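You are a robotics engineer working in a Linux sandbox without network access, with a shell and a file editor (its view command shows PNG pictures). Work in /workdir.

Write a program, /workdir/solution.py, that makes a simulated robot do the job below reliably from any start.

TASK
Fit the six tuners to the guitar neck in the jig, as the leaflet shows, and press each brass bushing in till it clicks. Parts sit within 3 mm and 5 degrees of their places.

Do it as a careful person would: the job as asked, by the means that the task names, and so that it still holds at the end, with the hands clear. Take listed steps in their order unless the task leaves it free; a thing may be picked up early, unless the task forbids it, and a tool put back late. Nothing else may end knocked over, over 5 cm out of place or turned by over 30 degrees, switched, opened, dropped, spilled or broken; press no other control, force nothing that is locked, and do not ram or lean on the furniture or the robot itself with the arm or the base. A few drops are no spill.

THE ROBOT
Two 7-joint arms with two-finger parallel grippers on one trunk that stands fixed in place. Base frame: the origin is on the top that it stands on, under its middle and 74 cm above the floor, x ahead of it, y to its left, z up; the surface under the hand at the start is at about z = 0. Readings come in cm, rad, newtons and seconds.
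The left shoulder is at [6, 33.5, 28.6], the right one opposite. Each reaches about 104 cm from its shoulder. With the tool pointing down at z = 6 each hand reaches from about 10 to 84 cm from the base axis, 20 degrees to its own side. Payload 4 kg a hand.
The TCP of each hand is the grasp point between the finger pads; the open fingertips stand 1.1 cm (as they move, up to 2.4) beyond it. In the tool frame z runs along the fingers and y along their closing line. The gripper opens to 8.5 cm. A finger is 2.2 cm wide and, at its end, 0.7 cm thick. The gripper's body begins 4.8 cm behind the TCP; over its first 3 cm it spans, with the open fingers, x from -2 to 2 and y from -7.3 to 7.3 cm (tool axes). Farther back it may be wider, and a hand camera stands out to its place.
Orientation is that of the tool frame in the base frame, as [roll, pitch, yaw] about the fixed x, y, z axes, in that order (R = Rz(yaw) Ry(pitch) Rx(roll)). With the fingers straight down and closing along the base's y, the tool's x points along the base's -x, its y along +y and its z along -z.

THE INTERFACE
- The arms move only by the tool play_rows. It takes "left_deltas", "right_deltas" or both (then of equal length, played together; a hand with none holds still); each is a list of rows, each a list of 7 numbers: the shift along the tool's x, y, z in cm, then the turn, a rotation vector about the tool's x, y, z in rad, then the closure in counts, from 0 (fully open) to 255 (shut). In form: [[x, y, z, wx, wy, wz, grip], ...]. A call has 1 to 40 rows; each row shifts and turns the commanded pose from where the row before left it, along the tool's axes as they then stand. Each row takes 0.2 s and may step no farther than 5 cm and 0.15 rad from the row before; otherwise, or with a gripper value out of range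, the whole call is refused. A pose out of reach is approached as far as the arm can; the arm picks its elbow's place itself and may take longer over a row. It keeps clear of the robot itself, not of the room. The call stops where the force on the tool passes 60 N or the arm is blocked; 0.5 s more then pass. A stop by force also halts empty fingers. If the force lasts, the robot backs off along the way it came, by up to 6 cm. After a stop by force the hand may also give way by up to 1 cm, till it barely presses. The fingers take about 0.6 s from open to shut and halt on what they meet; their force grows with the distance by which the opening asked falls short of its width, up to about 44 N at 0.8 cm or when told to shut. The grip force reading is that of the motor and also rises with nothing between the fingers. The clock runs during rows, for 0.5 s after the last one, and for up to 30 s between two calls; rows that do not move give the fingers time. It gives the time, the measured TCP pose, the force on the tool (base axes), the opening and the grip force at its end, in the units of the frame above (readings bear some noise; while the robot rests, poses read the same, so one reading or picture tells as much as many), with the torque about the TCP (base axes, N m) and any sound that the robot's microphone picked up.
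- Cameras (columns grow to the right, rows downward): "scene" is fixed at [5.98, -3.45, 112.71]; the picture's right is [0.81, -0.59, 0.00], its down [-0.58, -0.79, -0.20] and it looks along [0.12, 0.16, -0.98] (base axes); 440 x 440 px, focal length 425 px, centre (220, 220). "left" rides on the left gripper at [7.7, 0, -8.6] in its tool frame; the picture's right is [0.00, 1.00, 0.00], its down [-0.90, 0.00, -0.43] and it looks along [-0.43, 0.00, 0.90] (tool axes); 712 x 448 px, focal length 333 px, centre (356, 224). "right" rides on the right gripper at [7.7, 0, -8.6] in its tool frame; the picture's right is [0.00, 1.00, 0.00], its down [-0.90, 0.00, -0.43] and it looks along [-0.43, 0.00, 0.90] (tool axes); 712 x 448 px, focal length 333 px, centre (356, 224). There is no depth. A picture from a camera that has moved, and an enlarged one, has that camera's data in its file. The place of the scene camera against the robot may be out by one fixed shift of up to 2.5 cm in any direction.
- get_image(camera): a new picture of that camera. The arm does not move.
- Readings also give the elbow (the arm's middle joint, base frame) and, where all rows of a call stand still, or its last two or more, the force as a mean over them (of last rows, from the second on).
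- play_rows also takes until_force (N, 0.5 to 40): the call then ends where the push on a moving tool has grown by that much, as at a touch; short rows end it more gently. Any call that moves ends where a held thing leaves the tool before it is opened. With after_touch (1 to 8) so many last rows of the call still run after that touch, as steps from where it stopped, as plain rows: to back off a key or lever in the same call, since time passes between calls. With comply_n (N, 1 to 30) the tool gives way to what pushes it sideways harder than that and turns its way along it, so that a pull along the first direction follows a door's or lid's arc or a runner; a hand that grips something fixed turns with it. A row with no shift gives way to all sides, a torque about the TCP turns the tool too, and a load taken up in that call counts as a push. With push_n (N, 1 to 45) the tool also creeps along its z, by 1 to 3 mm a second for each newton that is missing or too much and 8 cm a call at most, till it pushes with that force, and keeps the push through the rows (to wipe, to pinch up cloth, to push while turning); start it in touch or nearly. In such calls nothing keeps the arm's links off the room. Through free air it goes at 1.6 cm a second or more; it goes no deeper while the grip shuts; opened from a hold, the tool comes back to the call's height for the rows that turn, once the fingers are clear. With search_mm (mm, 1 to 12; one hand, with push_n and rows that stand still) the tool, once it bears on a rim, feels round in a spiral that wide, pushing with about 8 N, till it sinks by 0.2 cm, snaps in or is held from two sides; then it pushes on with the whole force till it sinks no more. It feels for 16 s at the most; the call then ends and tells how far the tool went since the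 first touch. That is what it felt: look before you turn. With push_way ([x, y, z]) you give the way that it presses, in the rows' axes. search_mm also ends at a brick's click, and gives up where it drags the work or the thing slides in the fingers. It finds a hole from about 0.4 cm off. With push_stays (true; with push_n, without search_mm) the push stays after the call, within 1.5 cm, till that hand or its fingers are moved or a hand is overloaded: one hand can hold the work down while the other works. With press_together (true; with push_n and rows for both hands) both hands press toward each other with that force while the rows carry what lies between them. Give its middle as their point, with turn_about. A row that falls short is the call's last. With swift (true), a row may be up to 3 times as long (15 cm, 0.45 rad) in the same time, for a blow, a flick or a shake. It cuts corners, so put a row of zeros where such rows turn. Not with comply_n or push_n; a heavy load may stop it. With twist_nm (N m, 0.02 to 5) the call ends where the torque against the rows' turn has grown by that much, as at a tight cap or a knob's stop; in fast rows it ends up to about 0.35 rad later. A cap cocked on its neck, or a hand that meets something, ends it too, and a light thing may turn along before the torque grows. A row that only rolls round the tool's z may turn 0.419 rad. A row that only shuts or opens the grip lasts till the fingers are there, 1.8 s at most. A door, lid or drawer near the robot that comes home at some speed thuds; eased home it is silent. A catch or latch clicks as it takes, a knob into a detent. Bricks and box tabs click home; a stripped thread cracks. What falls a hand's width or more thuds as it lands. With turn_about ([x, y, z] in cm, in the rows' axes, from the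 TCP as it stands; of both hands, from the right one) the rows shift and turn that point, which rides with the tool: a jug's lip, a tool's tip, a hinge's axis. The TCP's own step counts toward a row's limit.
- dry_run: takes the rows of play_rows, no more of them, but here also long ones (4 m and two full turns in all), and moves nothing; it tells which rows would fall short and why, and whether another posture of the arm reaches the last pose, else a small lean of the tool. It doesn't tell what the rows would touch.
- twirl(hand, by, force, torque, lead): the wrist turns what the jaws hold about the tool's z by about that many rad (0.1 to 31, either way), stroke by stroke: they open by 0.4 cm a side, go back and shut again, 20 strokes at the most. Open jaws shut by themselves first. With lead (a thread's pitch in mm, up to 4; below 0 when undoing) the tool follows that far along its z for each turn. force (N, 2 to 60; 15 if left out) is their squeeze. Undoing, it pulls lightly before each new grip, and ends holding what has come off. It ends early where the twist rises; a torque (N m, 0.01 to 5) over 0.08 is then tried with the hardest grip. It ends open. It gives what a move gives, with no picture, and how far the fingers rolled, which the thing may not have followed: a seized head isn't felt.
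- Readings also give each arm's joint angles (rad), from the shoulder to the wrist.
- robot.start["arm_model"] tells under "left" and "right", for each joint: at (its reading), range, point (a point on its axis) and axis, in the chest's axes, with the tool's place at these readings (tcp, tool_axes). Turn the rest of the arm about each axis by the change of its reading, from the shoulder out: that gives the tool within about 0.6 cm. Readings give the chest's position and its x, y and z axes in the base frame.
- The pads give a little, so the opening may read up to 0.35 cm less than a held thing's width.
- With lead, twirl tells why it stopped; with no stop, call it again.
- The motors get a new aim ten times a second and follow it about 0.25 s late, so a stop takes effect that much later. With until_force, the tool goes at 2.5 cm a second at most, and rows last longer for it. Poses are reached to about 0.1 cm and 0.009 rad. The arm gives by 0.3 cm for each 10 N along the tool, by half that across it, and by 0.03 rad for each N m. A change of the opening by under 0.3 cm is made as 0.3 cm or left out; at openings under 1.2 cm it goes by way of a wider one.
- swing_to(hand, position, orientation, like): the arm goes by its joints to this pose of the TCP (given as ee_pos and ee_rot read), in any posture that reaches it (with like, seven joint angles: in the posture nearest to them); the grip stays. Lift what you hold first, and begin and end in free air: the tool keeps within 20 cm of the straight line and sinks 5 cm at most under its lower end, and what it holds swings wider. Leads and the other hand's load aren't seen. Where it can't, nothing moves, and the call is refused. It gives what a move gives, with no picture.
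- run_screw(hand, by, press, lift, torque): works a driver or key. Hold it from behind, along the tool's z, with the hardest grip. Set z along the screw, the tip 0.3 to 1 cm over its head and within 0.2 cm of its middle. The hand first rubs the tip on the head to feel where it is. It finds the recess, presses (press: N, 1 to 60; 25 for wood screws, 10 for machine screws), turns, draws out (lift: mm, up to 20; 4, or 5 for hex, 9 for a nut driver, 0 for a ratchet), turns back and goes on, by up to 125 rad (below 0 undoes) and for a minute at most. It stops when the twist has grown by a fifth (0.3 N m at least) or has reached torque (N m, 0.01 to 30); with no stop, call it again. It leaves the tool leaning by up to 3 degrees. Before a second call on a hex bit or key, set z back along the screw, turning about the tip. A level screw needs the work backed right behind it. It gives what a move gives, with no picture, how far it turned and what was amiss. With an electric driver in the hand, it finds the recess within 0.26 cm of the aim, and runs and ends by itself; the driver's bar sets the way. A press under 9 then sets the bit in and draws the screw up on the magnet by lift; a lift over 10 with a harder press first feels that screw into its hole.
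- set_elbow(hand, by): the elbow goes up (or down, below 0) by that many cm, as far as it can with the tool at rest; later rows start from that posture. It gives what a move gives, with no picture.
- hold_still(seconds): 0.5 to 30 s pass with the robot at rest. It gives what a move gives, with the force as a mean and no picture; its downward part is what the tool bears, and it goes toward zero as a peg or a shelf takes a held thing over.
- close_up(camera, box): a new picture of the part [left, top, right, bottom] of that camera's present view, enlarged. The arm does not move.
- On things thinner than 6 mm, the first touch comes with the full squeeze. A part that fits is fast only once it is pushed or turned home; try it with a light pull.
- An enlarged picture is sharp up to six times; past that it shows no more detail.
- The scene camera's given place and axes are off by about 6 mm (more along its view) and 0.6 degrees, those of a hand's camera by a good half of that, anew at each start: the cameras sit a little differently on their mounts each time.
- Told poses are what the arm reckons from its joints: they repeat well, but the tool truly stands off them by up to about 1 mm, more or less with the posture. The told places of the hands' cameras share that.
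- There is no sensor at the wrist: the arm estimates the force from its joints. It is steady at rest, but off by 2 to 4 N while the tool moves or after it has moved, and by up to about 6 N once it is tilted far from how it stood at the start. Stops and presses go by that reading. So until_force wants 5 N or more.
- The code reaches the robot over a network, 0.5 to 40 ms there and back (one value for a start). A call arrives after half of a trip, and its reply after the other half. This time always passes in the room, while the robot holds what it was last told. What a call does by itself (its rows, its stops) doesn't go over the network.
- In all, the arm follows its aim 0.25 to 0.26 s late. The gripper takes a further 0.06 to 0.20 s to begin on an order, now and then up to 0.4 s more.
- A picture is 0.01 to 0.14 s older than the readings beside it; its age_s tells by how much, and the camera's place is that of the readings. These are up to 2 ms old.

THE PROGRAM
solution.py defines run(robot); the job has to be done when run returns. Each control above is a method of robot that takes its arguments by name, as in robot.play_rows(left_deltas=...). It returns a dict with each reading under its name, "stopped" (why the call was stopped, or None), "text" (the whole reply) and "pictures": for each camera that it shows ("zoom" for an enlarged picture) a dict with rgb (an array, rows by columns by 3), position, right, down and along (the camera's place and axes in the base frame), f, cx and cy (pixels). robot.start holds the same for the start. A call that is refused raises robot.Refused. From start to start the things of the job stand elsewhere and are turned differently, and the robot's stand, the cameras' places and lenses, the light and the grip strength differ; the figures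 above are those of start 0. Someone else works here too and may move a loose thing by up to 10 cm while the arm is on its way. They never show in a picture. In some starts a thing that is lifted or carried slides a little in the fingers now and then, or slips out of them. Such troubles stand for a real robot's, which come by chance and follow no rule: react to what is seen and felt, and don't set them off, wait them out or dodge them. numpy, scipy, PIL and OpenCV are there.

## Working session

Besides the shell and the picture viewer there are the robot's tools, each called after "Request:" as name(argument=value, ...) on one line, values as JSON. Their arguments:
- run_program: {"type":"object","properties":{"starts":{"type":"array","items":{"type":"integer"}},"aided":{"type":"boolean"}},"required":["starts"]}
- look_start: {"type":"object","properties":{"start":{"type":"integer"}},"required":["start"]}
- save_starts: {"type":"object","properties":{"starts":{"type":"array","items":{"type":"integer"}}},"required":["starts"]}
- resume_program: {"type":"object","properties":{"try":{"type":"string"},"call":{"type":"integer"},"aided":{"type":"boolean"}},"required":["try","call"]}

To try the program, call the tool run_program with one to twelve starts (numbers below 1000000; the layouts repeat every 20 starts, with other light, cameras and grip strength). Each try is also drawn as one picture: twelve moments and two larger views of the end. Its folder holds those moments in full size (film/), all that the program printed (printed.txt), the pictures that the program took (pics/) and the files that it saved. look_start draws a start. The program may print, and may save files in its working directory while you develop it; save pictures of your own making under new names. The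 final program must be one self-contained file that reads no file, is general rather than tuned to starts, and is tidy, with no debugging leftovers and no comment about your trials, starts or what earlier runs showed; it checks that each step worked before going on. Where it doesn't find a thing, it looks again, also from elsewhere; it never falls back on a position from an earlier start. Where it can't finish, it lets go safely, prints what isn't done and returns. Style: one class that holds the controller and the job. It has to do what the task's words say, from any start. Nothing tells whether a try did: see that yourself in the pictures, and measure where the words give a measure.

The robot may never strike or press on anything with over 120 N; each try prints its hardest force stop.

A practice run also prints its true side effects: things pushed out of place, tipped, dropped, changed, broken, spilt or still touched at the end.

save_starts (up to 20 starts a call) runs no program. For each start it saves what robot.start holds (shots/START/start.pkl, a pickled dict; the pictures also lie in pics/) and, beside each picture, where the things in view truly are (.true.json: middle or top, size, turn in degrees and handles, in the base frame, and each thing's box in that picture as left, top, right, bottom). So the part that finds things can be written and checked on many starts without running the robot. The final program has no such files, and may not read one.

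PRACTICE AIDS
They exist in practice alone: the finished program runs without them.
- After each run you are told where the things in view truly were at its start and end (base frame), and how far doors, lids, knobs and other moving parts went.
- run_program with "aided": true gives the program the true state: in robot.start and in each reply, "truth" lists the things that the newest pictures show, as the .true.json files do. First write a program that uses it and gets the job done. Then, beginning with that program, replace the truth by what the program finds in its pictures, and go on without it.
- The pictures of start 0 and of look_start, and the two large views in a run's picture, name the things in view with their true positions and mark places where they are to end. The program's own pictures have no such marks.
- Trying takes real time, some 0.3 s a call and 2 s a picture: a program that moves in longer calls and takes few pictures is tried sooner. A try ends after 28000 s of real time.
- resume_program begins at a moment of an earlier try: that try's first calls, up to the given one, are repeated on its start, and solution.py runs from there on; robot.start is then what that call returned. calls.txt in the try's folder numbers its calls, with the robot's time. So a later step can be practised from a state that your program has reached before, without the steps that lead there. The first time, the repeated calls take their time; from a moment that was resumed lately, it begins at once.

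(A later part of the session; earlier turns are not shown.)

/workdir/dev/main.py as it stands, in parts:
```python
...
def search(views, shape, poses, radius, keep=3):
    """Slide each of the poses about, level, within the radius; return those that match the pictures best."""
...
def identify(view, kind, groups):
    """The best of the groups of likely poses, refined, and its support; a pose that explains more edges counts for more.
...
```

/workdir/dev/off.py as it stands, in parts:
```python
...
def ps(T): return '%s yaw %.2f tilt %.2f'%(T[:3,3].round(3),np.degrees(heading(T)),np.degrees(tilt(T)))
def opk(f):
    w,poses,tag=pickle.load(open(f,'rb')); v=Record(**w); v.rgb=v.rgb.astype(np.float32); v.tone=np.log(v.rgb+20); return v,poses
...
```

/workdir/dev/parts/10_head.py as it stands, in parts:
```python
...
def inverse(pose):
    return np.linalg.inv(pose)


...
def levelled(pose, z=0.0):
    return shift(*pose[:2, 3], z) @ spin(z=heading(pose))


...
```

View /workdir/runs/041_start16/film.png

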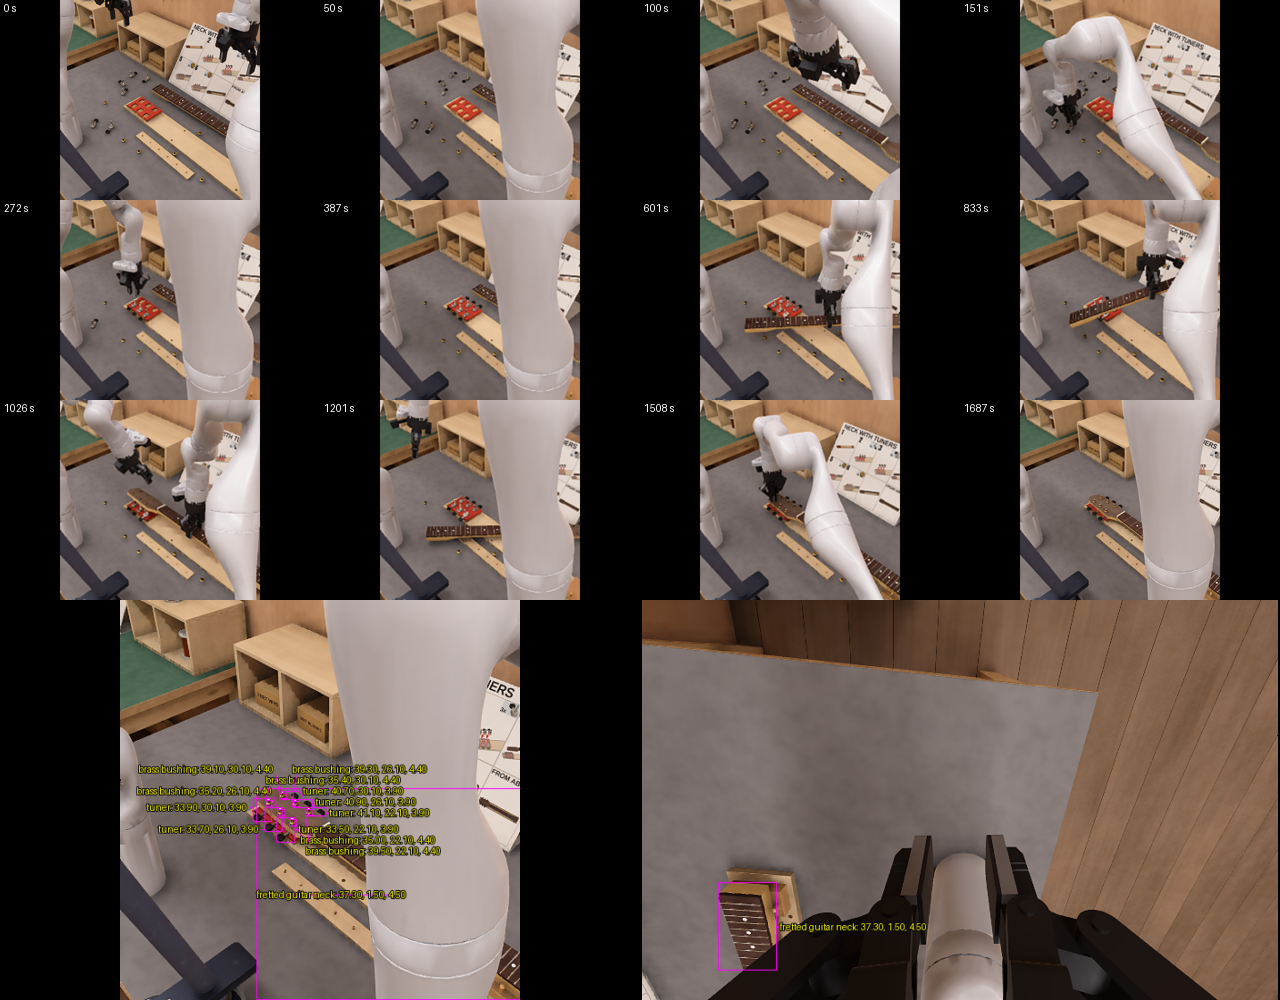

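```bash
cd /workdir; sed -n '1,141p' runs/041_start16/log.txt | grep -E "plan|lies|down|Setback|confirm" | head -90
```

```text
plan tuner [21.53 28.09 -0.  ] y23.5 t0.1 right 0.74 [-0.   0.   4.4] y-15.0 t0.0 tight 0.0 6.0 t 124
   down (0, 0, 0) True [0.04 0.02 0.64] y0.1 t0.2
   down (0, 0, 0) False [0.01 0.02 0.06] y0.1 t0.3
  19 confirm [34.93 22.07  2.02] y0.6 t0.7 0.78
   lies [0.04 0.03 0.05] y0.4 t0.7 0.78
  20 confirm [34.93 22.07  2.02] y0.6 t0.7 0.78
   lies [0.04 0.03 0.05] y0.4 t0.7 0.78
plan tuner [37.58 41.86  0.  ] y-151.8 t0.2 left 1.01 [-0.  -0.   4.4] y30.0 t0.0 tight 0.0 6.0 t 167
   down (0, 0, 0) True [-0.03  0.    0.04] y-0.3 t0.2
  26 confirm [35.12 25.99  1.97] y-0.2 t0.3 0.79
   lies [ 0.01  0.01 -0.  ] y-0.0 t0.3 0.79
  27 confirm [34.95 22.01  2.01] y0.2 t0.4 0.84
   lies [0.04 0.03 0.04] y0.4 t0.4 0.84
  28 confirm [35.12 25.99  1.97] y-0.2 t0.3 0.79
   lies [ 0.01  0.01 -0.  ] y-0.0 t0.3 0.79
plan tuner [42.46 47.3   0.  ] y-94.5 t0.1 left 1.24 [-0.  -0.   4.4] y30.0 t0.0 tight 0.0 6.0 t 215
   down (0, 0, 0) True [0.03 0.03 0.04] y-0.2 t0.1
  34 confirm [35.37 30.    1.95] y-0.5 t0.2 0.79
   lies [0.06 0.02 0.  ] y-0.5 t0.2 0.79
  35 confirm [34.95 21.99  1.96] y0.4 t0.3 0.76
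   lies [0.04 0.02 0.01] y0.4 t0.3 0.76
  36 confirm [35.14 25.99  1.98] y0.3 t0.7 0.81
   lies [0.03 0.01 0.04] y0.4 t0.7 0.81
  37 confirm [35.37 30.    1.95] y-0.5 t0.2 0.79
   lies [0.06 0.02 0.  ] y-0.5 t0.2 0.79
plan tuner [54.16 43.26 -0.  ] y9.5 t0.2 left 1.16 [-0.14 -0.08  4.39] y30.0 t6.0 tight 0.0 6.0 t 265
   down (0, 0, 0) True [ 0.01  0.04 -0.03] y0.1 t0.2
  43 confirm [39.36 21.92  1.95] y-179.8 t0.1 0.69
   lies [ 0.    0.01 -0.04] y0.2 t0.1 0.69
  44 confirm [35.04 25.93  1.99] y0.2 t0.5 0.74
   lies [-0.04 -0.    0.  ] y0.2 t0.5 0.74
  45 confirm [35.26 29.95  1.98] y-0.4 t0.5 0.69
   lies [-0.01  0.01 -0.01] y-0.4 t0.5 0.69
  46 confirm [39.36 21.92  1.95] y-179.8 t0.1 0.69
   lies [ 0.    0.01 -0.04] y0.2 t0.1 0.69
plan tuner [16.03 33.39  0.  ] y-143.0 t0.2 right 1.69 [-0.33  0.33  4.33] y-45.0 t18.0 tight 0.0 6.0 t 301
   down (0, 0, 0) False [-0.01  0.02  0.01] y0.1 t0.2
  52 confirm [39.14 26.01  1.99] y-179.5 t0.2 0.69
   lies [ 0.03  0.03 -0.01] y0.3 t0.2 0.69
  53 confirm [34.88 22.07  1.99] y0.4 t0.6 0.71
   lies [-0.01  0.04 -0.01] y0.2 t0.6 0.71
  54 confirm [35.02 26.06  1.98] y0.3 t0.8 0.7
   lies [-0.06  0.03 -0.03] y0.2 t0.8 0.7
  55 confirm [39.39 22.04  2.  ] y-179.0 t0.5 0.7
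   lies [-0.01  0.01 -0.  ] y0.8 t0.5 0.7
  56 confirm [39.14 26.01  1.99] y-179.5 t0.2 0.69
   lies [ 0.03  0.03 -0.01] y0.3 t0.2 0.69
plan tuner [49.24 50.41  0.  ] y-167.6 t0.2 left 0.42 [-0.  -0.   4.4] y15.0 t0.0 tight 0.0 6.0 t 346
   down (0, 0, 0) True [0.   0.06 0.01] y-0.2 t0.2
  62 confirm [38.91 29.91  1.96] y179.5 t0.4 0.7
   lies [ 0.05  0.02 -0.04] y-0.4 t0.4 0.7
  63 confirm [39.34 21.9   1.95] y-179.9 t0.1 0.73
   lies [ 0.01  0.03 -0.04] y0.2 t0.1 0.73
  64 confirm [39.11 25.86  1.96] y-179.9 t0.2 0.73
   lies [ 0.04  0.08 -0.04] y0.1 t0.2 0.73
  65 confirm [38.91 29.91  1.96] y179.5 t0.4 0.7
   lies [ 0.05  0.02 -0.04] y-0.4 t0.4 0.7
plan neck [ 52.22 -23.79   0.05] y-88.7 t0.2 right 0.63 [-27.    -0.     2.92] y180.0 t0.0 t 381
```

```bash
cd /workdir; python3 - <<'E'
import glob,re,numpy as np
T=[];B=[]
for f in sorted(glob.glob('runs/0[34]*_start*/log.txt')):
    kind=None;L=open(f).read().split('\n')
    for i,l in enumerate(L):
        if l.strip().startswith('lies'):
            m=re.search(r'confirm \[\s*(\S+)\s+(\S+)\s+(\S+)\s*\]',L[i-1])
            if not m: continue
            z=float(m[3]); s=float(l.split()[-1])
            (T if z<3 else B).append((s,f,i,l))
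for X in (T,B):
    s=np.array([x[0] for x in X]); print(len(s),np.histogram(s,np.arange(.2,.95,.05)))
    for x in sorted(X)[:34]: print(x)
E
```

```text
553 (array([  0,   0,   0,   1,   0,   6,   1,   1,  16, 106, 194, 191,  34,
         3]), array([0.2 , 0.25, 0.3 , 0.35, 0.4 , 0.45, 0.5 , 0.55, 0.6 , 0.65, 0.7 ,
       0.75, 0.8 , 0.85, 0.9 ]))
(0.35, 'runs/040_start2/log.txt', 136, '   lies [ 0.06 -0.04  0.04] y0.8 t1.8 0.35')
(0.45, 'runs/041_start16/log.txt', 503, '   lies [-0.18  0.04 -0.06] y-0.9 t1.9 0.45')
(0.46, 'runs/041_start16/log.txt', 365, '   lies [-0.18  0.01 -0.06] y-0.6 t2.2 0.46')
(0.46, 'runs/041_start16/log.txt', 435, '   lies [-0.18  0.05 -0.03] y-0.5 t1.5 0.46')
(0.47, 'runs/041_start16/log.txt', 159, '   lies [-0.18  0.   -0.04] y-0.5 t1.7 0.47')
(0.47, 'runs/041_start16/log.txt', 241, '   lies [-0.18  0.   -0.05] y-0.5 t1.9 0.47')
(0.48, 'runs/041_start16/log.txt', 303, '   lies [-0.19  0.03 -0.03] y-0.3 t1.1 0.48')
(0.52, 'runs/040_start4/log.txt', 87, '   lies [ 0.08 -0.13  0.08] y-3.0 t3.8 0.52')
(0.58, 'runs/033_start17/log.txt', 168, '   lies [ 0.05  0.02 -0.01] y0.4 t0.3 0.58')
(0.62, 'runs/035_start0/log.txt', 213, '   lies [ 0.07 -0.01 -0.  ] y0.4 t0.8 0.62')
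(0.62, 'runs/035_start0/log.txt', 215, '   lies [ 0.07 -0.01 -0.  ] y0.4 t0.8 0.62')
(0.63, 'runs/031_start0/log.txt', 109, '   lies [-0.04 -0.03 -0.01] y-0.4 t0.3 0.63')
(0.63, 'runs/032_start3/log.txt', 92, '   lies [ 0.03  0.04 -0.02] y0.3 t0.5 0.63')
(0.63, 'runs/033_start10/log.txt', 131, '   lies [ 0.03  0.01 -0.01] y0.3 t0.3 0.63')
(0.63, 'runs/040_start6/log.txt', 88, '   lies [ 0.02 -0.02  0.03] y0.1 t0.6 0.63')
(0.64, 'runs/032_start6/log.txt', 138, '   lies [ 0.03  0.   -0.02] y0.1 t0.9 0.64')
(0.64, 'runs/033_start13/log.txt', 106, '   lies [-0.02  0.01 -0.01] y0.2 t0.6 0.64')
(0.64, 'runs/040_start6/log.txt', 41, '   lies [0.04 0.04 0.03] y-0.0 t0.7 0.64')
(0.64, 'runs/040_start6/log.txt', 43, '   lies [0.04 0.04 0.03] y-0.0 t0.7 0.64')
(0.64, 'runs/040_start6/log.txt', 69, '   lies [0.02 0.   0.04] y0.2 t0.8 0.64')
(0.64, 'runs/040_start6/log.txt', 73, '   lies [0.02 0.   0.04] y0.2 t0.8 0.64')
(0.64, 'runs/040_start6/log.txt', 86, '   lies [ 0.04 -0.    0.02] y-0.1 t0.4 0.64')
(0.64, 'runs/040_start6/log.txt', 92, '   lies [ 0.04 -0.    0.02] y-0.1 t0.4 0.64')
(0.64, 'runs/040_start6/log.txt', 107, '   lies [-0.07  0.05 -0.05] y0.0 t1.3 0.64')
(0.64, 'runs/040_start6/log.txt', 243, '   lies [ 0.07 -0.    0.01] y-0.2 t0.8 0.64')
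(0.65, 'runs/033_start12/log.txt', 114, '   lies [ 0.07 -0.   -0.02] y-0.1 t0.3 0.65')
(0.65, 'runs/033_start19/log.txt', 82, '   lies [-0.01  0.04 -0.01] y0.7 t0.6 0.65')
(0.65, 'runs/035_start4/log.txt', 192, '   lies [-0.1   0.04 -0.03] y0.6 t0.7 0.65')
(0.65, 'runs/040_start1/log.txt', 104, '   lies [-0.02  0.06 -0.04] y0.4 t0.8 0.65')
(0.65, 'runs/040_start6/log.txt', 71, '   lies [0.01 0.04 0.05] y0.3 t0.4 0.65')
(0.66, 'runs/031_start0/log.txt', 139, '   lies [ 0.07 -0.   -0.  ] y0.1 t0.6 0.66')
(0.66, 'runs/031_start5/log.txt', 130, '   lies [-0.02 -0.01 -0.03] y-0.1 t0.4 0.66')
(0.66, 'runs/032_start4/log.txt', 133, '   lies [-0.    0.01 -0.03] y0.1 t0.3 0.66')
(0.66, 'runs/032_start6/log.txt', 103, '   lies [ 0.01  0.   -0.01] y0.1 t0.7 0.66')
163 (array([ 0,  0,  5,  0,  0,  0, 19, 40, 50, 40,  6,  3,  0,  0]), array([0.2 , 0.25, 0.3 , 0.35, 0.4 , 0.45, 0.5 , 0.55, 0.6 , 0.65, 0.7 ,
       0.75, 0.8 , 0.85, 0.9 ]))
(0.31, 'runs/040_start4/log.txt', 365, '   lies [ 0.1  -0.26  0.01] y-0.1 t0.2 0.31')
(0.31, 'runs/040_start4/log.txt', 373, '   lies [ 0.12 -0.23  0.01] y0.4 t0.8 0.31')
(0.32, 'runs/040_start4/log.txt', 357, '   lies [ 0.12 -0.23  0.01] y0.1 t0.9 0.32')
(0.32, 'runs/040_start4/log.txt', 381, '   lies [ 0.11 -0.26  0.01] y0.1 t0.3 0.32')
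(0.33, 'runs/040_start4/log.txt', 349, '   lies [ 0.1  -0.26  0.01] y0.0 t0.1 0.33')
(0.5, 'runs/033_start18/log.txt', 194, '   lies [-0.07 -0.03 -0.01] y0.3 t1.4 0.5')
(0.51, 'runs/033_start12/log.txt', 210, '   lies [-0.02  0.01 -0.  ] y-0.0 t0.6 0.51')
(0.52, 'runs/032_start3/log.txt', 322, '   lies [-0.05 -0.06 -0.01] y-0.3 t2.2 0.52')
(0.52, 'runs/032_start6/log.txt', 198, '   lies [-0.01 -0.07  0.  ] y0.0 t0.8 0.52')
(0.52, 'runs/033_start10/log.txt', 268, '   lies [ 0.08  0.04 -0.  ] y0.2 t0.5 0.52')
(0.52, 'runs/033_start12/log.txt', 242, '   lies [-0.06  0.14  0.  ] y0.0 t0.9 0.52')
(0.52, 'runs/040_start6/log.txt', 269, '   lies [-0.01 -0.02  0.  ] y-0.3 t0.6 0.52')
(0.53, 'runs/031_start0/log.txt', 210, '   lies [-0.09 -0.   -0.01] y-0.2 t0.7 0.53')
(0.53, 'runs/031_start0/log.txt', 226, '   lies [-0.04  0.04 -0.02] y0.1 t1.5 0.53')
(0.53, 'runs/041_start3/log.txt', 243, '   lies [-0.09 -0.07  0.  ] y-0.0 t1.8 0.53')
(0.54, 'runs/032_start3/log.txt', 383, '   lies [-0.04  0.04 -0.01] y0.0 t0.9 0.54')
(0.54, 'runs/032_start3/log.txt', 399, '   lies [-0.05  0.04 -0.  ] y0.1 t0.8 0.54')
(0.54, 'runs/032_start6/log.txt', 166, '   lies [ 0.01 -0.04  0.  ] y0.0 t0.5 0.54')
(0.54, 'runs/032_start6/log.txt', 182, '   lies [ 0.01 -0.06  0.  ] y0.0 t0.7 0.54')
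(0.54, 'runs/033_start10/log.txt', 166, '   lies [-0.08 -0.02 -0.02] y-0.3 t1.5 0.54')
(0.54, 'runs/033_start12/log.txt', 226, '   lies [-0.   -0.   -0.01] y-0.0 t1.1 0.54')
(0.54, 'runs/035_start0/log.txt', 354, '   lies [-0.06  0.04 -0.02] y0.3 t2.6 0.54')
(0.54, 'runs/040_start3/log.txt', 296, '   lies [-0.02 -0.04  0.  ] y0.1 t1.0 0.54')
(0.54, 'runs/040_start7/log.txt', 189, '   lies [-0.02  0.05  0.  ] y0.0 t0.9 0.54')
(0.55, 'runs/031_start0/log.txt', 243, '   lies [-0.03  0.05 -0.02] y-0.2 t2.1 0.55')
(0.55, 'runs/031_start16/log.txt', 191, '   lies [-0.13 -0.03  0.  ] y0.2 t1.3 0.55')
(0.55, 'runs/033_start17/log.txt', 285, '   lies [-0.03  0.1   0.01] y0.1 t1.1 0.55')
(0.55, 'runs/033_start19/log.txt', 170, '   lies [-0.11 -0.02 -0.01] y-0.4 t1.1 0.55')
(0.55, 'runs/040_start1/log.txt', 308, '   lies [ 0.02 -0.12  0.  ] y-0.0 t0.3 0.55')
(0.55, 'runs/040_start3/log.txt', 244, '   lies [-0.07 -0.    0.  ] y-0.0 t1.5 0.55')
(0.55, 'runs/040_start6/log.txt', 285, '   lies [ 0.   -0.06  0.  ] y-0.1 t0.4 0.55')
(0.55, 'runs/040_start6/log.txt', 301, '   lies [-0.   -0.07  0.01] y-0.1 t0.3 0.55')
(0.55, 'runs/040_start6/log.txt', 317, '   lies [ 0.03 -0.06  0.29] y0.2 t0.8 0.55')
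(0.56, 'runs/032_start3/log.txt', 302, '   lies [-0.11 -0.05 -0.  ] y-0.1 t0.9 0.56')
```

```bash
cd /workdir; cat dev/parts/30_vision.py
```

```text
# ------------------------------------------------------------------ vision

def aim(view, mount):
    """Set the view's camera pose from the told one and the correction of its mount."""
    view.pose = view.told @ shift(*mount[:3]) @ spin(*mount[3:])
    view.eye = view.pose[:3, 3]
    return view


def make_view(picture, mount, tool, opening):
    told = shift(*picture["position"])
    told[:3, :3] = Rotation.from_matrix(np.column_stack([picture[k] for k in ("right", "down", "along")])).as_matrix()
    rgb = picture["rgb"].astype(np.float32)
    tip, half = fingertip(opening), opening / 2
    fingers = [((-1.25, half - 0.05, tip - 4), (1.25, half + 0.9, tip + 0.15)),
               ((-1.25, half - 0.05, tip - 4), (1.25, half + 1.5, tip - 0.4)),
               ((-2.1, half - 0.6, tip - 8), (2.1, half + 3.8, tip - 3.3))]
    covers = [ConvexHull(carry(tool, box_corners(*corners) * (1, side, 1))).equations[:, :]
              for corners in fingers for side in (-1, 1)]
    return aim(Record(rgb=rgb, tone=np.log(rgb + 20), told=told, f=picture["f"], covers=covers,
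                      centre=np.array([picture["cx"], picture["cy"]]) - 0.5, size=np.array(rgb.shape[1::-1])), mount)


def project(view, points):
    local = (np.asarray(points, float) - view.eye) @ view.pose[:3, :3]
    return view.centre + view.f * local[..., :2] / np.maximum(local[..., 2:], 0.1)


def ground(view, pixels, z):
    """Where the rays through the pixels meet the level z."""
    pixels = np.asarray(pixels, float)
    rays = np.concatenate([(pixels - view.centre) / view.f, np.ones_like(pixels[..., :1])], -1) @ view.pose[:3, :3].T
    return view.eye + rays * (z - view.eye[2]) / np.minimum(rays[..., 2:], -1e-3)


def screened(points, eye, planes):
    """Whether a convex body lies between the points and the eye."""
    start = points @ planes[:, :3].T + planes[:, 3] + 0.01
    slope = (eye - points) @ planes[:, :3].T
    share = -start / np.where(np.abs(slope) < 1e-9, 1e-9, slope)
    return np.where(slope < 0, share, 0).max(1).clip(0) < np.where(slope >= 0, share, 1).min(1).clip(None, 1)


def in_sight(view, points, border=3):
    pixels = project(view, points)
    seen = ((pixels > border) & (pixels < view.size - 1 - border)).all(1)
    for planes in view.covers:
        seen[seen] = ~screened(points[seen], view.eye, planes)
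    return seen


def covered_by(view, *things):
    """The view, knowing that things (shape, pose) hide what is behind them."""
    more = [planes @ inverse(pose) for shape, pose in things for planes in shape.solids if planes is not None]
    return Record(**{**vars(view), "covers": view.covers + more})


def visible_edges(view, shape, pose):
    """The shape's edges that show in the view: places, pixels, outward normals there, and lengths."""
    eye = carry(inverse(pose), view.eye)
    toward = eye - shape.edges[:, :3]
    one, other = ((toward * shape.edges[:, k:k + 3]).sum(1) > 0 for k in (6, 9))
    keep = np.choose(shape.edges[:, 12].astype(int), [one != other, one, one | other])
    edges, owner = shape.edges[keep], shape.owner[keep]
    keep = np.ones(len(edges), bool)
    for k, planes in enumerate(shape.solids):
        if planes is not None:
            keep &= (owner == k) | ~screened(edges[:, :3], eye, planes)
    keep[keep] = in_sight(view, carry(pose, edges[keep, :3]))
    edges = edges[keep]
    points = carry(pose, edges[:, :3])
    pixels = project(view, points)
    along = project(view, carry(pose, edges[:, :3] + 0.01 * edges[:, 3:6])) - pixels
    outward = project(view, carry(pose, edges[:, :3] + 0.01 * (edges[:, 6:9] + edges[:, 9:12]))) - pixels
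    normals = unit(along[:, ::-1] * (1, -1))
    normals *= np.where((normals * outward).sum(1) < 0, -1, 1)[:, None]
    scale = view.f / ((points - view.eye) @ view.pose[:3, 2])
    lengths = edges[:, 13] * np.linalg.norm(along, axis=1) / (0.01 * scale)
    return Record(points=points, pixels=pixels, normals=normals, scale=scale, lengths=lengths)


def sample(image, pixels):
    pixels = np.asarray(pixels, np.float32)
    return cv2.remap(image, pixels[..., 0], pixels[..., 1], cv2.INTER_LINEAR, borderMode=cv2.BORDER_REPLICATE)


def redness(rgb):
    return (rgb[..., 0] - rgb[..., 1]) / (rgb[..., 0] + rgb[..., 1] + 10)


def edge_offsets(view, edges, reach, red):
    """For each model edge, the offsets (cm) and strengths (0 to 1) of the clearest picture edges near it."""
    scale = np.median(edges.scale)
    blur = max(0.8, min(0.1 * reach, 0.03) * scale)
    steps = np.arange(-int(reach * scale + 3 * blur + 2), int(reach * scale + 3 * blur + 3))
    pixels = edges.pixels[:, None] + steps[:, None] * edges.normals[:, None]
    along = edges.normals[:, None, ::-1] * (1, -1) * max(1.0, 0.022 * scale)
    profile = np.mean([sample(view.rgb if red else view.tone, pixels + k * along) for k in range(-2, 3)], axis=0)
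    if red:
        slope = np.maximum(-gaussian_filter1d(redness(profile), blur, axis=1, order=1), 0) * blur
    else:
        slope = np.linalg.norm(gaussian_filter1d(profile, blur, axis=1, order=1), axis=2) * blur
    before, here, after = slope[:, :-2], slope[:, 1:-1], slope[:, 2:]
    peaks = np.where((here >= before) & (here > after), here, 0)
    offsets = steps[1:-1] + 0.5 * (before - after) / np.minimum(before - 2 * here + after, -1e-9)
    order = np.argsort(-peaks, axis=1)[:, :4]
    peaks = np.take_along_axis(peaks, order, 1)
    strength = peaks ** 2 / (peaks ** 2 + 0.04 ** 2) * (peaks / np.maximum(peaks[:, :1], 1e-9)) ** 0.5
    return np.take_along_axis(offsets, order, 1) / edges.scale[:, None], strength


def fit(views, shape, pose, slack, reach=0.3, origin=None):
    """Refine a pose till the shape's edges lie on the pictures'.

    slack says how far it may be from the origin pose: sideways, up, in tilt and in turn.
    Returns the pose and the share of its visible edges that the pictures bear out.
    """
    origin = pose if origin is None else origin
    stiffness = np.diag(np.array(slack, float)[[0, 0, 1, 2, 2, 3]] ** -2.0)
    for stage in (reach, reach, reach / 2, max(reach / 4, 0.1), 0.08, 0.08):
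        centre = carry(pose, shape.centre)
        gathered = []
        for view in views:
            edges = visible_edges(view, shape, pose)
            if len(edges.points) >= 8:
                local = (edges.points - view.eye) @ view.pose[:3, :3]
                push = np.column_stack([edges.normals, -(edges.normals * local[:, :2]).sum(1) / local[:, 2]])
                push = push @ view.pose[:3, :3].T
                gathered.append((np.hstack([push, np.cross(edges.points - centre, push)]), edges.lengths,
                                 np.maximum(0.018, 0.6 / edges.scale), *edge_offsets(view, edges, stage, shape.red)))
        if not gathered:
            return pose, 0.0
        rows, lengths, grain, offsets, strength = (np.concatenate(item) for item in zip(*gathered))
        moved = np.r_[centre - carry(origin, shape.centre), origin[:3, :3] @ turn_between(origin, pose)]
        change = np.zeros(6)
        for share in (0.6, 0.45, 0.35, 0.25):
            spread = np.maximum(share * stage, grain)[:, None]
            pull = strength * np.exp(-0.5 * ((offsets - (rows @ change)[:, None]) / spread) ** 2)
            wanted = (pull * offsets).sum(1) / np.maximum(pull.sum(1), 1e-9)
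            weight = pull.sum(1) / (pull.sum(1) + 0.15) * lengths / (0.3 * spread[:, 0] ** 2)
            change = np.linalg.solve(rows.T @ (rows * weight[:, None]) + stiffness,
                                     rows.T @ (weight * wanted) - stiffness @ moved)
        pose = shift(*centre + change[:3]) @ spin(*change[3:]) @ shift(*-centre) @ pose
    support = (strength * np.exp(-0.5 * ((offsets - (rows @ change)[:, None]) / (1.5 * grain[:, None])) ** 2)).max(1)
    return pose, float(support @ lengths / lengths.sum())


def edge_maps(view, shrink):
    """Edge strength in eight directions, in a reduced picture."""
    tone = cv2.GaussianBlur(cv2.resize(view.tone, None, fx=shrink, fy=shrink, interpolation=cv2.INTER_AREA), (0, 0), 0.7)
    dx, dy = (cv2.Sobel(tone, cv2.CV_32F, *order, scale=0.125) for order in ((1, 0), (0, 1)))
    size = np.sqrt((dx ** 2 + dy ** 2).sum(2)) + 1e-6
    maps = []
    for angle in np.arange(8) * np.pi / 8:
        share = np.linalg.norm(dx * np.cos(angle) + dy * np.sin(angle), axis=2) / size
        strength = (size ** 2 / (size ** 2 + 0.05 ** 2) * share ** 8).astype(np.float32)
        maps.append(cv2.GaussianBlur(strength, (0, 0), 0.8))
    return np.array(maps)


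def search(views, shape, poses, radius, keep=3):
    """Slide each of the poses about, level, within the radius; return those that match the pictures best."""
    centre = carry(poses[0], shape.centre)
    step = max(0.07, radius / 20)
    steps = np.arange(-radius, radius + 1e-6, step)
    slides = np.array([(x, y, 0) for x in steps for y in steps if np.hypot(x, y) <= radius])
    shrinks = [min(1.0, np.linalg.norm(centre - view.eye) / (view.f * step)) for view in views]
    maps = [np.pad(edge_maps(view, shrink), ((0, 0), (1, 1), (1, 1))) for view, shrink in zip(views, shrinks)]
    found = []
    for pose in poses:
        total, length = np.zeros(len(slides)), 1.0
        for view, shrink, strength in zip(views, shrinks, maps):
            edges = visible_edges(view, shape, pose)
            cells = (project(view, edges.points[:, None] + slides) + 0.5) * shrink + 1
            x, y = np.clip(cells.astype(int), 0, np.array(strength.shape[:0:-1]) - 1).transpose(2, 0, 1)
            bins = np.round(np.arctan2(edges.normals[:, 1], edges.normals[:, 0]) * 8 / np.pi).astype(int) % 8
            total += edges.lengths @ strength[bins[:, None], y, x]
            length += edges.lengths.sum()
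        found.append((total.max() / length, shift(*slides[total.argmax()]) @ pose))
    return [pose for _, pose in sorted(found, key=lambda item: -item[0])[:keep]]


def locate(views, shape, poses, radius, slack, keep=3):
    """Search, then refine; return the best pose and its support."""
    fits = [fit(views, shape, pose, slack, max(0.2, radius / 10)) for pose in search(views, shape, poses, radius, keep)]
    return max(fits, key=lambda item: item[1])


def blobs(mask, least=1):
    """Pixel lists of the mask's connected patches."""
    count, labels, stats, _ = cv2.connectedComponentsWithStats(mask.astype(np.uint8))
    return [np.argwhere(labels[y:y + h, x:x + w] == k)[:, ::-1] + (x, y)
            for k, (x, y, w, h, area) in enumerate(stats) if k and area >= least]


def rectangle(points):
    """Pose, length and width of the smallest rectangle around points on a level."""
    centre, sides, angle = cv2.minAreaRect(points[:, :2].astype(np.float32))
    return shift(*centre) @ spin(z=np.radians(angle + 90 * (sides[1] > sides[0]))), max(sides), min(sides)


def nest_guesses(view):
    """Poses of the red patches that have the nest's size."""
    for patch in blobs(redness(cv2.GaussianBlur(view.rgb, (0, 0), 1)) > 0.36, 400):
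        pose, length, width = rectangle(ground(view, patch, NEST_TOP))
        if abs(length - 13) < 1.2 and abs(width - 8.4) < 1.2:
            yield pose


def spots(image, size):
    """How far each pixel rises above its surroundings, in patches up to that size (px) every way."""
    rises = []
    for angle in np.arange(8) * np.pi / 8:
        line = np.zeros((2 * int(size / 2) + 1,) * 2, np.uint8)
        ends = np.round(len(line) // 2 * (1 + np.outer((-1, 1), (np.cos(angle), np.sin(angle))))).astype(int)
        rises.append(cv2.morphologyEx(image, cv2.MORPH_TOPHAT, cv2.line(line, *ends.tolist(), 1)))
    return np.min(rises, axis=0)


def neck_guess(view, level=0.0):
    """The level pose that puts most of the neck's inlay dots on white spots, if enough of them match."""
    scale = view.f / (view.eye[2] - level)
    blue = cv2.GaussianBlur(view.tone[..., 2], (0, 0), 0.12 * scale)
    rise = spots(blue, 1.2 * scale + 2)
    y, x = np.nonzero((rise > 0.35) & (blue == cv2.dilate(blue, np.ones((int(0.6 * scale) | 1,) * 2))))
    pixels = np.column_stack([x, y])[np.argsort(-rise[y, x])[:120]]
    found = ground(view, pixels, level + BOARD_TOP) @ (1, 1j, 0)
    model = DOTS @ (1, 1j, 0)
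    best = (3, None)
    for i, j in ((0, 2), (1, 3), (2, 6), (3, 7), (6, 8)):
        turns = (found - found[:, None]) / (model[j] - model[i])
        for first, second in np.argwhere(np.abs(np.abs(turns) - 1) < 0.04):
            turn = turns[first, second]
            misses = np.abs(found[first] + (model - model[i]) * turn - found[:, None]).min(0)
            score = np.exp(-(misses / 0.35) ** 2).sum()
            if score > best[0]:
                anchor = found[first] - model[i] * turn / abs(turn)
                best = score, shift(anchor.real, anchor.imag, level) @ spin(z=np.angle(turn))
    return best


def settle_neck(view, pose):
    """Refine the pose of the neck at rest; it is level unless the picture clearly says otherwise."""
    flat = fit([view], NECK.shape, pose, (1, 0.01, 0.001, 0.03), 0.6)
    free = fit([view], NECK.shape, pose, (1, 1, 0.05, 0.03), 0.8)
    return max(flat, (free[0], free[1] - 0.08), key=lambda item: item[1])


def part_spots(view, kind):
    """Pixels that look like a tuner's black knob or like brass, the likeliest first."""
    shrink = min(1.0, 8 * view.eye[2] / view.f)
    scale = shrink * view.f / view.eye[2]
    tone = cv2.resize(view.tone, None, fx=shrink, fy=shrink, interpolation=cv2.INTER_AREA)
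    tone = cv2.GaussianBlur(tone, (0, 0), 0.1 * scale)
    red, green, blue = tone.transpose(2, 0, 1)
    if kind is TUNER:
        rise = spots(-tone.max(2), 3.2 * scale) - 1.5 * np.maximum(red - green - np.median(red - green), 0)
    else:
        rise = spots(green - blue, 2.8 * scale)
    rise = cv2.GaussianBlur(rise, (0, 0), 0.35 * scale)
    y, x = np.nonzero((rise > 0.21) & (rise == cv2.dilate(rise, np.ones((int(1.6 * scale) | 1,) * 2))))
    return (np.column_stack([x, y])[np.argsort(-rise[y, x])] + 0.5) / shrink - 0.5


def resting_poses(view, pixel, kind, blocks):
    """For each way to lie, the poses on top of the blocks that put the part's mark at the pixel."""
    levels = {round(middle[2, 3] + half[2], 1) for middle, half, _ in blocks if half[:2].min() > 1}
    for rest, count in kind.rests:
        if not count:
            continue
        mark = carry(rest, kind.mark)
        turned = [spin(z=2 * np.pi * k / count) @ shift(*-mark) @ rest for k in range(count)]
        options = [(level, shift(*ground(view, pixel, level + mark[2])) @ pose)
                   for level in levels if level < 7 for pose in turned]
        feet = np.array([(*carry(pose, kind.balance)[:2], level) for level, pose in options])
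        borne = (np.abs(gaps(feet, 0, blocks)) < 0.3) & (gaps(feet + 0.5 * UP, 0, blocks) > 0)
        poses = [pose for (_, pose), good in zip(options, borne) if good]
        if poses:
            yield poses


def settle(views, kind, pose):
    """Refine a loose part's pose; it leaves its level or tips only where the pictures clearly say so."""
    turn = 0.001 if kind is BUSHING and abs(pose[2, 2]) > 0.95 else 0.3
    flat = fit(views, kind.shape, pose, (1, 0.005, 0.003, turn), 0.2)
    free = fit(views, kind.shape, pose, (1, 0.3, 0.3, turn), 0.4)
    return max(flat, (free[0], free[1] - 0.1 - 2 * max(0, -0.08 - lowest(kind, free[0]))), key=lambda item: item[1])


def lowest(kind, pose):
    return carry(pose, kind.shape.edges[:, :3])[:, 2].min()


def leaning_poses(view, kind, pose):
    """Poses tipped this way and that from the given one, no lower than it, and in the same place in the picture."""
    centre = carry(pose, kind.shape.centre)
    rise = (view.eye - centre) / (view.eye - centre)[2]
    for angle, way, turn in product((0.3, 0.6), np.arange(8) * np.pi / 4, (0, 0.25, -0.25) if kind is TUNER else (0,)):
        tipped = shift(*centre) @ spin(angle * np.cos(way), angle * np.sin(way)) @ spin(z=turn) @ shift(*-centre) @ pose
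        yield shift(*rise * max(0, lowest(kind, pose) - lowest(kind, tipped))) @ tipped


def identify(view, kind, groups):
    """The best of the groups of likely poses, refined, and its support; a pose that explains more edges counts for more.

    Where none of them fits well, the part may be leaning on something.
    """
    def ranked(groups, keep):
        fits = [settle([view], kind, pose) for poses in groups for pose in search([view], kind.shape, poses, 1.1, keep)]
        return [(pose, support, visible_edges(view, kind.shape, pose).lengths.sum()) for pose, support in fits]

    def merit(item):
        return item[1] * np.sqrt(item[2])

    fits = sorted(ranked(groups, 2), key=merit)
    if fits and 0.27 < fits[-1][1] < 0.66:
        leaning = ranked([list(leaning_poses(view, kind, pose)) for pose, _, _ in fits[-3:]], 3)
        fits += [(pose, support - 0.07, length) for pose, support, length in leaning]
    pose, support, length = max(fits, key=merit, default=(None, 0.0, 0.0))
    return pose, support * min(1, length / kind.outline)
```

```bash
cd /workdir; for f in runs/03[1-9]_start*/log.txt runs/04[01]_start*/log.txt; do echo $f $(grep -E "^   down -?[0-9] " $f | awk '{print $2 ":" $0}' | sed -E 's/.*\[ *([-0-9.]+) +([-0-9.]+) +([-0-9.]+) *\].*/(\2 \3)/' | head -8); done; cat dev/off.py; cat dev/dbg.py
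```

```text
runs/031_start0/log.txt (0.08 -0.5)
runs/031_start11/log.txt (-0.06 -0.12)
runs/031_start16/log.txt (0.07 -0.21)
runs/031_start5/log.txt
runs/032_start1/log.txt (0.04 -0.02)
runs/032_start3/log.txt (0.02 -0.52)
runs/032_start4/log.txt (-0.07 -0.4)
runs/032_start6/log.txt (-0.07 -0.35)
runs/032_start7/log.txt (0.04 -0.09)
runs/032_start8/log.txt (0.02 -0.09)
runs/033_start10/log.txt (0.06 -0.51)
runs/033_start12/log.txt (0.11 -0.02)
runs/033_start13/log.txt (0.01 0.22)
runs/033_start14/log.txt (-0.01 -0.56)
runs/033_start15/log.txt (0.1 -0.21)
runs/033_start17/log.txt (-0.07 -0.43)
runs/033_start18/log.txt (0.04 -0.18)
runs/033_start19/log.txt (-0.05 -0.21)
runs/033_start9/log.txt (0.08 -0.44)
runs/035_start0/log.txt (0.05 -0.41)
runs/035_start1/log.txt
runs/035_start4/log.txt
runs/035_start5/log.txt (-0.07 0.11)
runs/036_start1/log.txt
runs/037_start1/log.txt
runs/038_start5/log.txt
runs/039_start5/log.txt
runs/040_start1/log.txt (-0.08 0.13)
runs/040_start2/log.txt (0.05 -0.07)
runs/040_start3/log.txt (0.06 -0.57)
runs/040_start4/log.txt (0.04 -0.08)
runs/040_start6/log.txt (-0.05 -0.39)
runs/040_start7/log.txt (-0.03 -0.12)
runs/041_start16/log.txt (-0.08 1.41) (-0.04 1.45) (0.1 1.22) (-0.01 1.16) (0.11 1.21) (0.24 1.18) (-0.02 1.4) (-0.03 1.38)
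runs/041_start3/log.txt (-0.03 -0.61)
"""offline helpers"""
import sys,json,pickle,glob,os
sys.path.insert(0,'/workdir/dev')
import numpy as np, cv2
from PIL import Image
np.set_printoptions(precision=3,suppress=True,linewidth=170)
ns={}
for f in sorted(glob.glob('/workdir/dev/parts/[123]*.py')):
    if 'class' not in os.path.basename(f): exec(compile(open(f).read(),f,'exec'),globals())
def tool_of(pic):
    T=shift(*pic['position']); T[:3,:3]=Rotation.from_matrix(np.column_stack([pic[k] for k in ('right','down','along')])).as_matrix()
    M=shift(*CAMERA_IN_TOOL)@spin(y=-CAMERA_PITCH)@spin(z=np.pi/2)
    return T@inverse(M)
def vpk(f,mount=np.zeros(6),opening=8.52):
    pic=pickle.load(open(f,'rb'))[0]; return make_view(pic,mount,tool_of(pic),opening)
def rawpic(f):
    f=f.rsplit('.',1)[0]; pic={k:(np.array(v) if isinstance(v,list) else v) for k,v in json.load(open(f+'.json')).items()}; pic['rgb']=np.array(Image.open(f+'.png').convert('RGB')); return pic
def vpng(f,mount=np.zeros(6),opening=8.52):
    pic=rawpic(f); return make_view(pic,mount,tool_of(pic),opening)
def draw(view,*things,text=None,im=None):
    im=view.rgb.astype(np.uint8).copy() if im is None else im
    for (shape,pose),col in zip(things,[(0,255,255),(0,255,0),(255,0,255),(255,255,0)]*20):
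        for p in visible_edges(view,shape,pose).pixels: cv2.circle(im,tuple(np.round(p*16).astype(int).tolist()),10,col,-1,cv2.LINE_AA,4)
    if text: cv2.putText(im,text,(4,16),0,.5,(255,255,0),1,cv2.LINE_AA)
    return im
def tile(ims,out,cols=2,scale=1):
    if scale!=1: ims=[cv2.resize(i,None,fx=scale,fy=scale,interpolation=cv2.INTER_AREA) for i in ims]
    h=max(i.shape[0] for i in ims);w=max(i.shape[1] for i in ims)
    W=np.zeros((h*((len(ims)+cols-1)//cols),w*cols,3),np.uint8)
    for k,i in enumerate(ims): W[h*(k//cols):h*(k//cols)+i.shape[0],w*(k%cols):w*(k%cols)+i.shape[1]]=i
    Image.fromarray(W).save(out)
def ps(T): return '%s yaw %.2f tilt %.2f'%(T[:3,3].round(3),np.degrees(heading(T)),np.degrees(tilt(T)))
def opk(f):
    w,poses,tag=pickle.load(open(f,'rb')); v=Record(**w); v.rgb=v.rgb.astype(np.float32); v.tone=np.log(v.rgb+20); return v,poses
def gam(v,g=.55): return (255*(v.rgb/255)**g).astype(np.uint8)
import sys,pickle,time,json,glob
sys.path.insert(0,'/workdir/dev')
import builtins
LOG=open('log.txt','a',1)
_p=builtins.print
def lp(*a,**k):
    _p(*a,file=LOG)
    if a and isinstance(a[0],str) and a[0].startswith(('Setback','Not','The job','REFUSED','state','!')): _p(*a)
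import main
from main import *
main.print=lp
print=lp
np.set_printoptions(precision=3,suppress=True,linewidth=170)
def ps(T): return '%s y%.1f t%.1f'%(T[:3,3].round(2),np.degrees(heading(T)),np.degrees(tilt(T)))
main.ps=ps
class Dbg(TunerFitter):
    n=0
    def note(self,tag,v,*things,support=0):
        im=v.rgb.astype(np.uint8).copy()
        for (shape,pose),col in zip(things,[(0,255,255),(0,255,0),(255,0,255),(255,255,0)]*20):
            for p in visible_edges(v,shape,pose).pixels: cv2.circle(im,tuple(np.round(p*16).astype(int).tolist()),10,col,-1,cv2.LINE_AA,4)
        cv2.putText(im,'%d %s %.2f'%(self.n,tag,support),(4,16),0,.55,(255,255,0),1,cv2.LINE_AA)
        cv2.imwrite('o%03d.jpg'%self.n,im[...,::-1],[1,92]); w=dict(vars(v)); w['rgb']=v.rgb.astype(np.uint8); del w['tone']
        pickle.dump((w,[p for _,p in things],tag),open('o%03d.pk'%self.n,'wb'))
        print(' ',self.n,tag,' | '.join(ps(p) for _,p in things),round(support,2)); self.n+=1
    def save_state(self,name):
        d={k:v for k,v in vars(self).items() if k not in('robot','reading')}
        pickle.dump(d,open(name+'.state','wb')); print('  state',name,'t',self.reading['t'])
    def checkpoint(self): self.save_state('t%04d'%self.reading['t'])
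    @classmethod
    def load(cls,robot,f):
        j=cls.__new__(cls); vars(j).update(pickle.load(open(f,'rb'))); j.robot=robot
        for p in j.parts+j.seats: p.kind={k.name:k for k in (TUNER,BUSHING,NECK)}[p.kind.name]
        j.reading=robot.start
        if 'left_ee_pos' not in j.reading: j.command('hold_still',seconds=.5)
        return j
    verbose=False
    def command(self,control,**a):
        try: return super().command(control,**a)
        finally:
            t=self.reading['text']
            if self.verbose: print('   >>',control,{k:v for k,v in a.items() if 'deltas' not in k},[l for l in t.split('\n') if not l.startswith(('right_','left_j','left_el','chest','left_ee_rot'))])
            else:
                extra=[l for l in t.split('\n') if l.startswith('heard') or l.startswith('stopped') and 'as was asked' not in l]
                if extra: print('   >>',control,extra)
```

```bash
cd /workdir; cat > /tmp/t2.py <<'E'
from off import *
import re,time
T=[]
for f in sorted(glob.glob('runs/0[34]*_start*/log.txt')):
    L=open(f).read().split('\n')
    for i,l in enumerate(L):
        if l.strip().startswith('lies'):
            m=re.search(r'(\d+) confirm \[\s*(\S+)\s+(\S+)\s+(\S+)\s*\]',L[i-1])
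            if m and float(m[4])<3: T.append((float(l.split()[-1]),f.replace('log.txt','o%03d.pk'%int(m[1]))))
for s,f in sorted(T)[:30]:
    if not os.path.exists(f): print(s,f,'missing'); continue
    v,(p,)=opk(f); g=levelled(p,2.0); t=time.time()
    q,su=identify(v,TUNER,[[g]])
    print(s,f,ps(inverse(g)@q),round(su,2),'%.1fs'%(time.time()-t))
E
dev/pd /tmp/t2.py; cat dev/parts/10_head.py | sed -n 1,140p
```

```text
0.35 runs/040_start2/o060.pk [-0.251 -0.061  0.985] yaw -0.99 tilt 17.19 0.31 0.9s
0.45 runs/041_start16/o218.pk [0.362 0.019 0.377] yaw 0.63 tilt 16.00 0.64 0.9s
0.46 runs/041_start16/o159.pk [0.365 0.032 0.378] yaw 0.60 tilt 16.08 0.63 1.0s
0.46 runs/041_start16/o189.pk [0.379 0.004 0.391] yaw 0.28 tilt 16.06 0.65 0.9s
0.47 runs/041_start16/o071.pk [0.373 0.027 0.472] yaw 0.48 tilt 16.17 0.62 0.9s
0.47 runs/041_start16/o107.pk [0.377 0.03  0.481] yaw 0.55 tilt 16.15 0.64 0.9s
0.48 runs/041_start16/o133.pk [0.369 0.    0.387] yaw 0.19 tilt 16.01 0.7 0.1s
0.52 runs/040_start4/o036.pk [0.129 0.065 0.289] yaw 3.20 tilt 15.85 0.7 0.1s
0.58 runs/033_start17/o076.pk [-0.008 -0.01   0.001] yaw -0.05 tilt 0.07 0.58 0.9s
0.62 runs/035_start0/o083.pk [-0.007 -0.022  0.002] yaw -0.44 tilt 0.14 0.6 0.9s
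0.62 runs/035_start0/o084.pk [-0.007 -0.022  0.002] yaw -0.44 tilt 0.14 0.6 1.0s
0.63 runs/031_start0/o050.pk [-0.012 -0.005  0.001] yaw 0.03 tilt 0.07 0.63 1.0s
0.63 runs/032_start3/o042.pk [-0.034  0.023  0.001] yaw -0.15 tilt 0.13 0.6 0.9s
0.63 runs/033_start10/o058.pk [-0.011 -0.009  0.001] yaw 0.03 tilt 0.07 0.63 1.0s
0.63 runs/040_start6/o040.pk [ 0.007 -0.007  0.002] yaw 0.05 tilt 0.12 0.62 0.9s
0.64 runs/032_start6/o069.pk [-0.003 -0.008 -0.001] yaw -0.14 tilt 0.14 0.64 1.0s
0.64 runs/033_start13/o048.pk [-0.012  0.004  0.001] yaw -0.24 tilt 0.12 0.62 0.9s
0.64 runs/040_start6/o019.pk [-0.     0.     0.002] yaw -0.00 tilt 0.07 0.64 1.0s
0.64 runs/040_start6/o020.pk [-0.     0.     0.002] yaw -0.00 tilt 0.07 0.64 0.9s
0.64 runs/040_start6/o031.pk [-0.006 -0.006  0.003] yaw -0.09 tilt 0.07 0.64 1.0s
0.64 runs/040_start6/o033.pk [-0.006 -0.006  0.003] yaw -0.09 tilt 0.07 0.64 0.8s
0.64 runs/040_start6/o039.pk [-0.001 -0.002  0.002] yaw -0.03 tilt 0.06 0.64 0.8s
0.64 runs/040_start6/o042.pk [-0.001 -0.002  0.002] yaw -0.03 tilt 0.06 0.64 0.8s
0.64 runs/040_start6/o049.pk [ 0.081 -0.037 -0.003] yaw -0.53 tilt 0.11 0.63 0.6s
0.64 runs/040_start6/o103.pk [-0.027 -0.015  0.004] yaw -0.03 tilt 0.20 0.63 1.0s
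0.65 runs/033_start12/o051.pk [-0.041  0.021 -0.003] yaw -0.14 tilt 0.07 0.6 0.9s
0.65 runs/033_start19/o039.pk [ 0.007 -0.016  0.002] yaw -0.19 tilt 0.12 0.65 1.0s
0.65 runs/035_start4/o086.pk [ 0.025 -0.031 -0.004] yaw -0.35 tilt 0.14 0.64 1.0s
0.65 runs/040_start1/o047.pk [ 0.045 -0.023 -0.005] yaw -0.28 tilt 0.17 0.65 0.9s
0.65 runs/040_start6/o032.pk [ 0.012 -0.015  0.002] yaw -0.11 tilt 0.03 0.64 1.0s
"""Fit six tuners to a guitar neck in its jig and press the six bushings home.

Lengths are in cm, angles in rad, poses are 4 x 4 matrices in the base frame.
The jig and the neck share one frame: its origin lies under the middle pair of
posts, x runs toward the tip of the head and z is up.  A tuner's origin is under
its post, with the knob toward -x; a bushing's is at the end of its barrel.
"""
import re
from contextlib import suppress
from itertools import product
from types import SimpleNamespace as Record

import cv2
import numpy as np
from scipy.ndimage import gaussian_filter1d
from scipy.optimize import least_squares
from scipy.spatial import ConvexHull
from scipy.spatial.transform import Rotation

HANDS = ("left", "right")
OTHER = {"left": "right", "right": "left"}
UP = np.array([0.0, 0.0, 1.0])
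FULL_OPENING = 8.52
CAMERA_IN_TOOL = np.array([7.7, 0.0, -8.6])
CAMERA_PITCH = 0.4445
HOVER = 6.0
FACING, ANY_WAY = (np.pi, 2.85, -2.85), (0, 0.3, -0.3, np.pi, 2.8, -2.8)
OUTLOOKS = ((16, -10, -0.35, FACING), (-14, -10, 0, ANY_WAY), (16, 32, -0.35, FACING), (-14, 32, 0, ANY_WAY))
PROBES = ((0, 0, 0), (0, 0, 0), (1, 0, 0), (-1, 0, 0), (0, 1, 0), (0, -1, 0), (0, 0, 1), (0, 0, -1), (2, 0, 0),
          (-2, 0, 0), (1, 1, 0), (1, -1, 0), (-1, 1, 0), (-1, -1, 0), (0, 2, 0), (0, -2, 0), (3, 0, 0), (-3, 0, 0))

POSTS = ((-4.0, 2.22), (0.0, 2.02), (4.0, 1.82))
NEST_FLOOR, NEST_TOP, POCKET_MIDDLE = 2.0, 2.6, -0.025
TUNER_BODY, TUNER_HEIGHT = 1.1, 3.8
NECK_SEAT = NEST_FLOOR + TUNER_BODY
HEAD_TOP, BOARD_TOP = 1.4, 2.6
NUT, HEEL, SCALE_LENGTH = -10.5, -57.6, 64.8
NECK_BALANCE = -27.0
BARREL, BUSHING_HEIGHT = 0.7, 1.1
STEEPEST = 1.08
JOINT_WEIGHTS = np.array([1, 1, 0.75, 0.75, 0.45, 0.45, 0.075])


class Setback(Exception):
    """A step did not work out; the caller may look again and retry."""


# ---------------------------------------------------------------- geometry

def shift(x=0.0, y=0.0, z=0.0):
    pose = np.eye(4)
    pose[:3, 3] = x, y, z
    return pose


def spin(x=0.0, y=0.0, z=0.0):
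    pose = np.eye(4)
    pose[:3, :3] = Rotation.from_rotvec([x, y, z]).as_matrix()
    return pose


def inverse(pose):
    return np.linalg.inv(pose)


def carry(pose, points):
    return np.asarray(points, float) @ pose[:3, :3].T + pose[:3, 3]


def unit(vectors):
    return vectors / np.maximum(np.linalg.norm(vectors, axis=-1, keepdims=True), 1e-9)


def heading(pose):
    return np.arctan2(pose[1, 0], pose[0, 0])


def tilt(pose):
    return np.arccos(np.clip(pose[2, 2], -1, 1))


def wrap(angle):
    return (angle + np.pi) % (2 * np.pi) - np.pi


def turn_between(first, second):
    """Rotation vector from the first pose to the second, in the first one's axes."""
    return Rotation.from_matrix(first[:3, :3].T @ second[:3, :3]).as_rotvec()


def distance(first, second):
    return np.linalg.norm(first[:3, 3] - second[:3, 3])


def levelled(pose, z=0.0):
    return shift(*pose[:2, 3], z) @ spin(z=heading(pose))


def rolled_like(pose, model):
    """The pose turned about its own z so as to be as like the model as can be."""
    m = inverse(pose) @ model
    return pose @ spin(z=np.arctan2(m[1, 0] - m[0, 1], m[0, 0] + m[1, 1]))


def pointing_down(yaw, lean=0.0):
    """Tool orientation; at yaw 0 the camera is on the -x side, and a lean raises it."""
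    return spin(z=yaw) @ spin(y=np.pi + lean)


def camera_over(target, reach, yaw, slant=0.0):
    """Tool pose whose camera looks at the target from that far, slanted off the vertical."""
    return (shift(*target) @ pointing_down(yaw, -slant) @ shift(z=-reach)
            @ spin(y=CAMERA_PITCH) @ shift(*-CAMERA_IN_TOOL))


def fingertip(opening):
    """How far the fingertips stand beyond the TCP."""
    return 2.41 - 5.7 + np.sqrt(5.7 ** 2 - (opening / 2 - 0.61) ** 2)


def block(pose, low, high, radius=0.0):
    """An obstacle: a box between two corners in the given frame, grown by a radius."""
    low, high = np.array(low, float), np.array(high, float)
    return pose @ shift(*(low + high) / 2), (high - low) / 2, radius


def boxes(*corners):
    return [block(np.eye(4), low, high) for low, high in corners]


def placed(pose, blocks, margin=0.0):
    return [(pose @ middle, half, radius + margin) for middle, half, radius in blocks]


def capsule(first, second, radius):
    along = np.array(second, float) - first
    pose = shift(*first) @ spin(z=np.arctan2(along[1], along[0])) @ spin(y=np.arccos(unit(along)[2]))
    return block(pose, (0, 0, 0), (0, 0, np.linalg.norm(along)), radius)
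```

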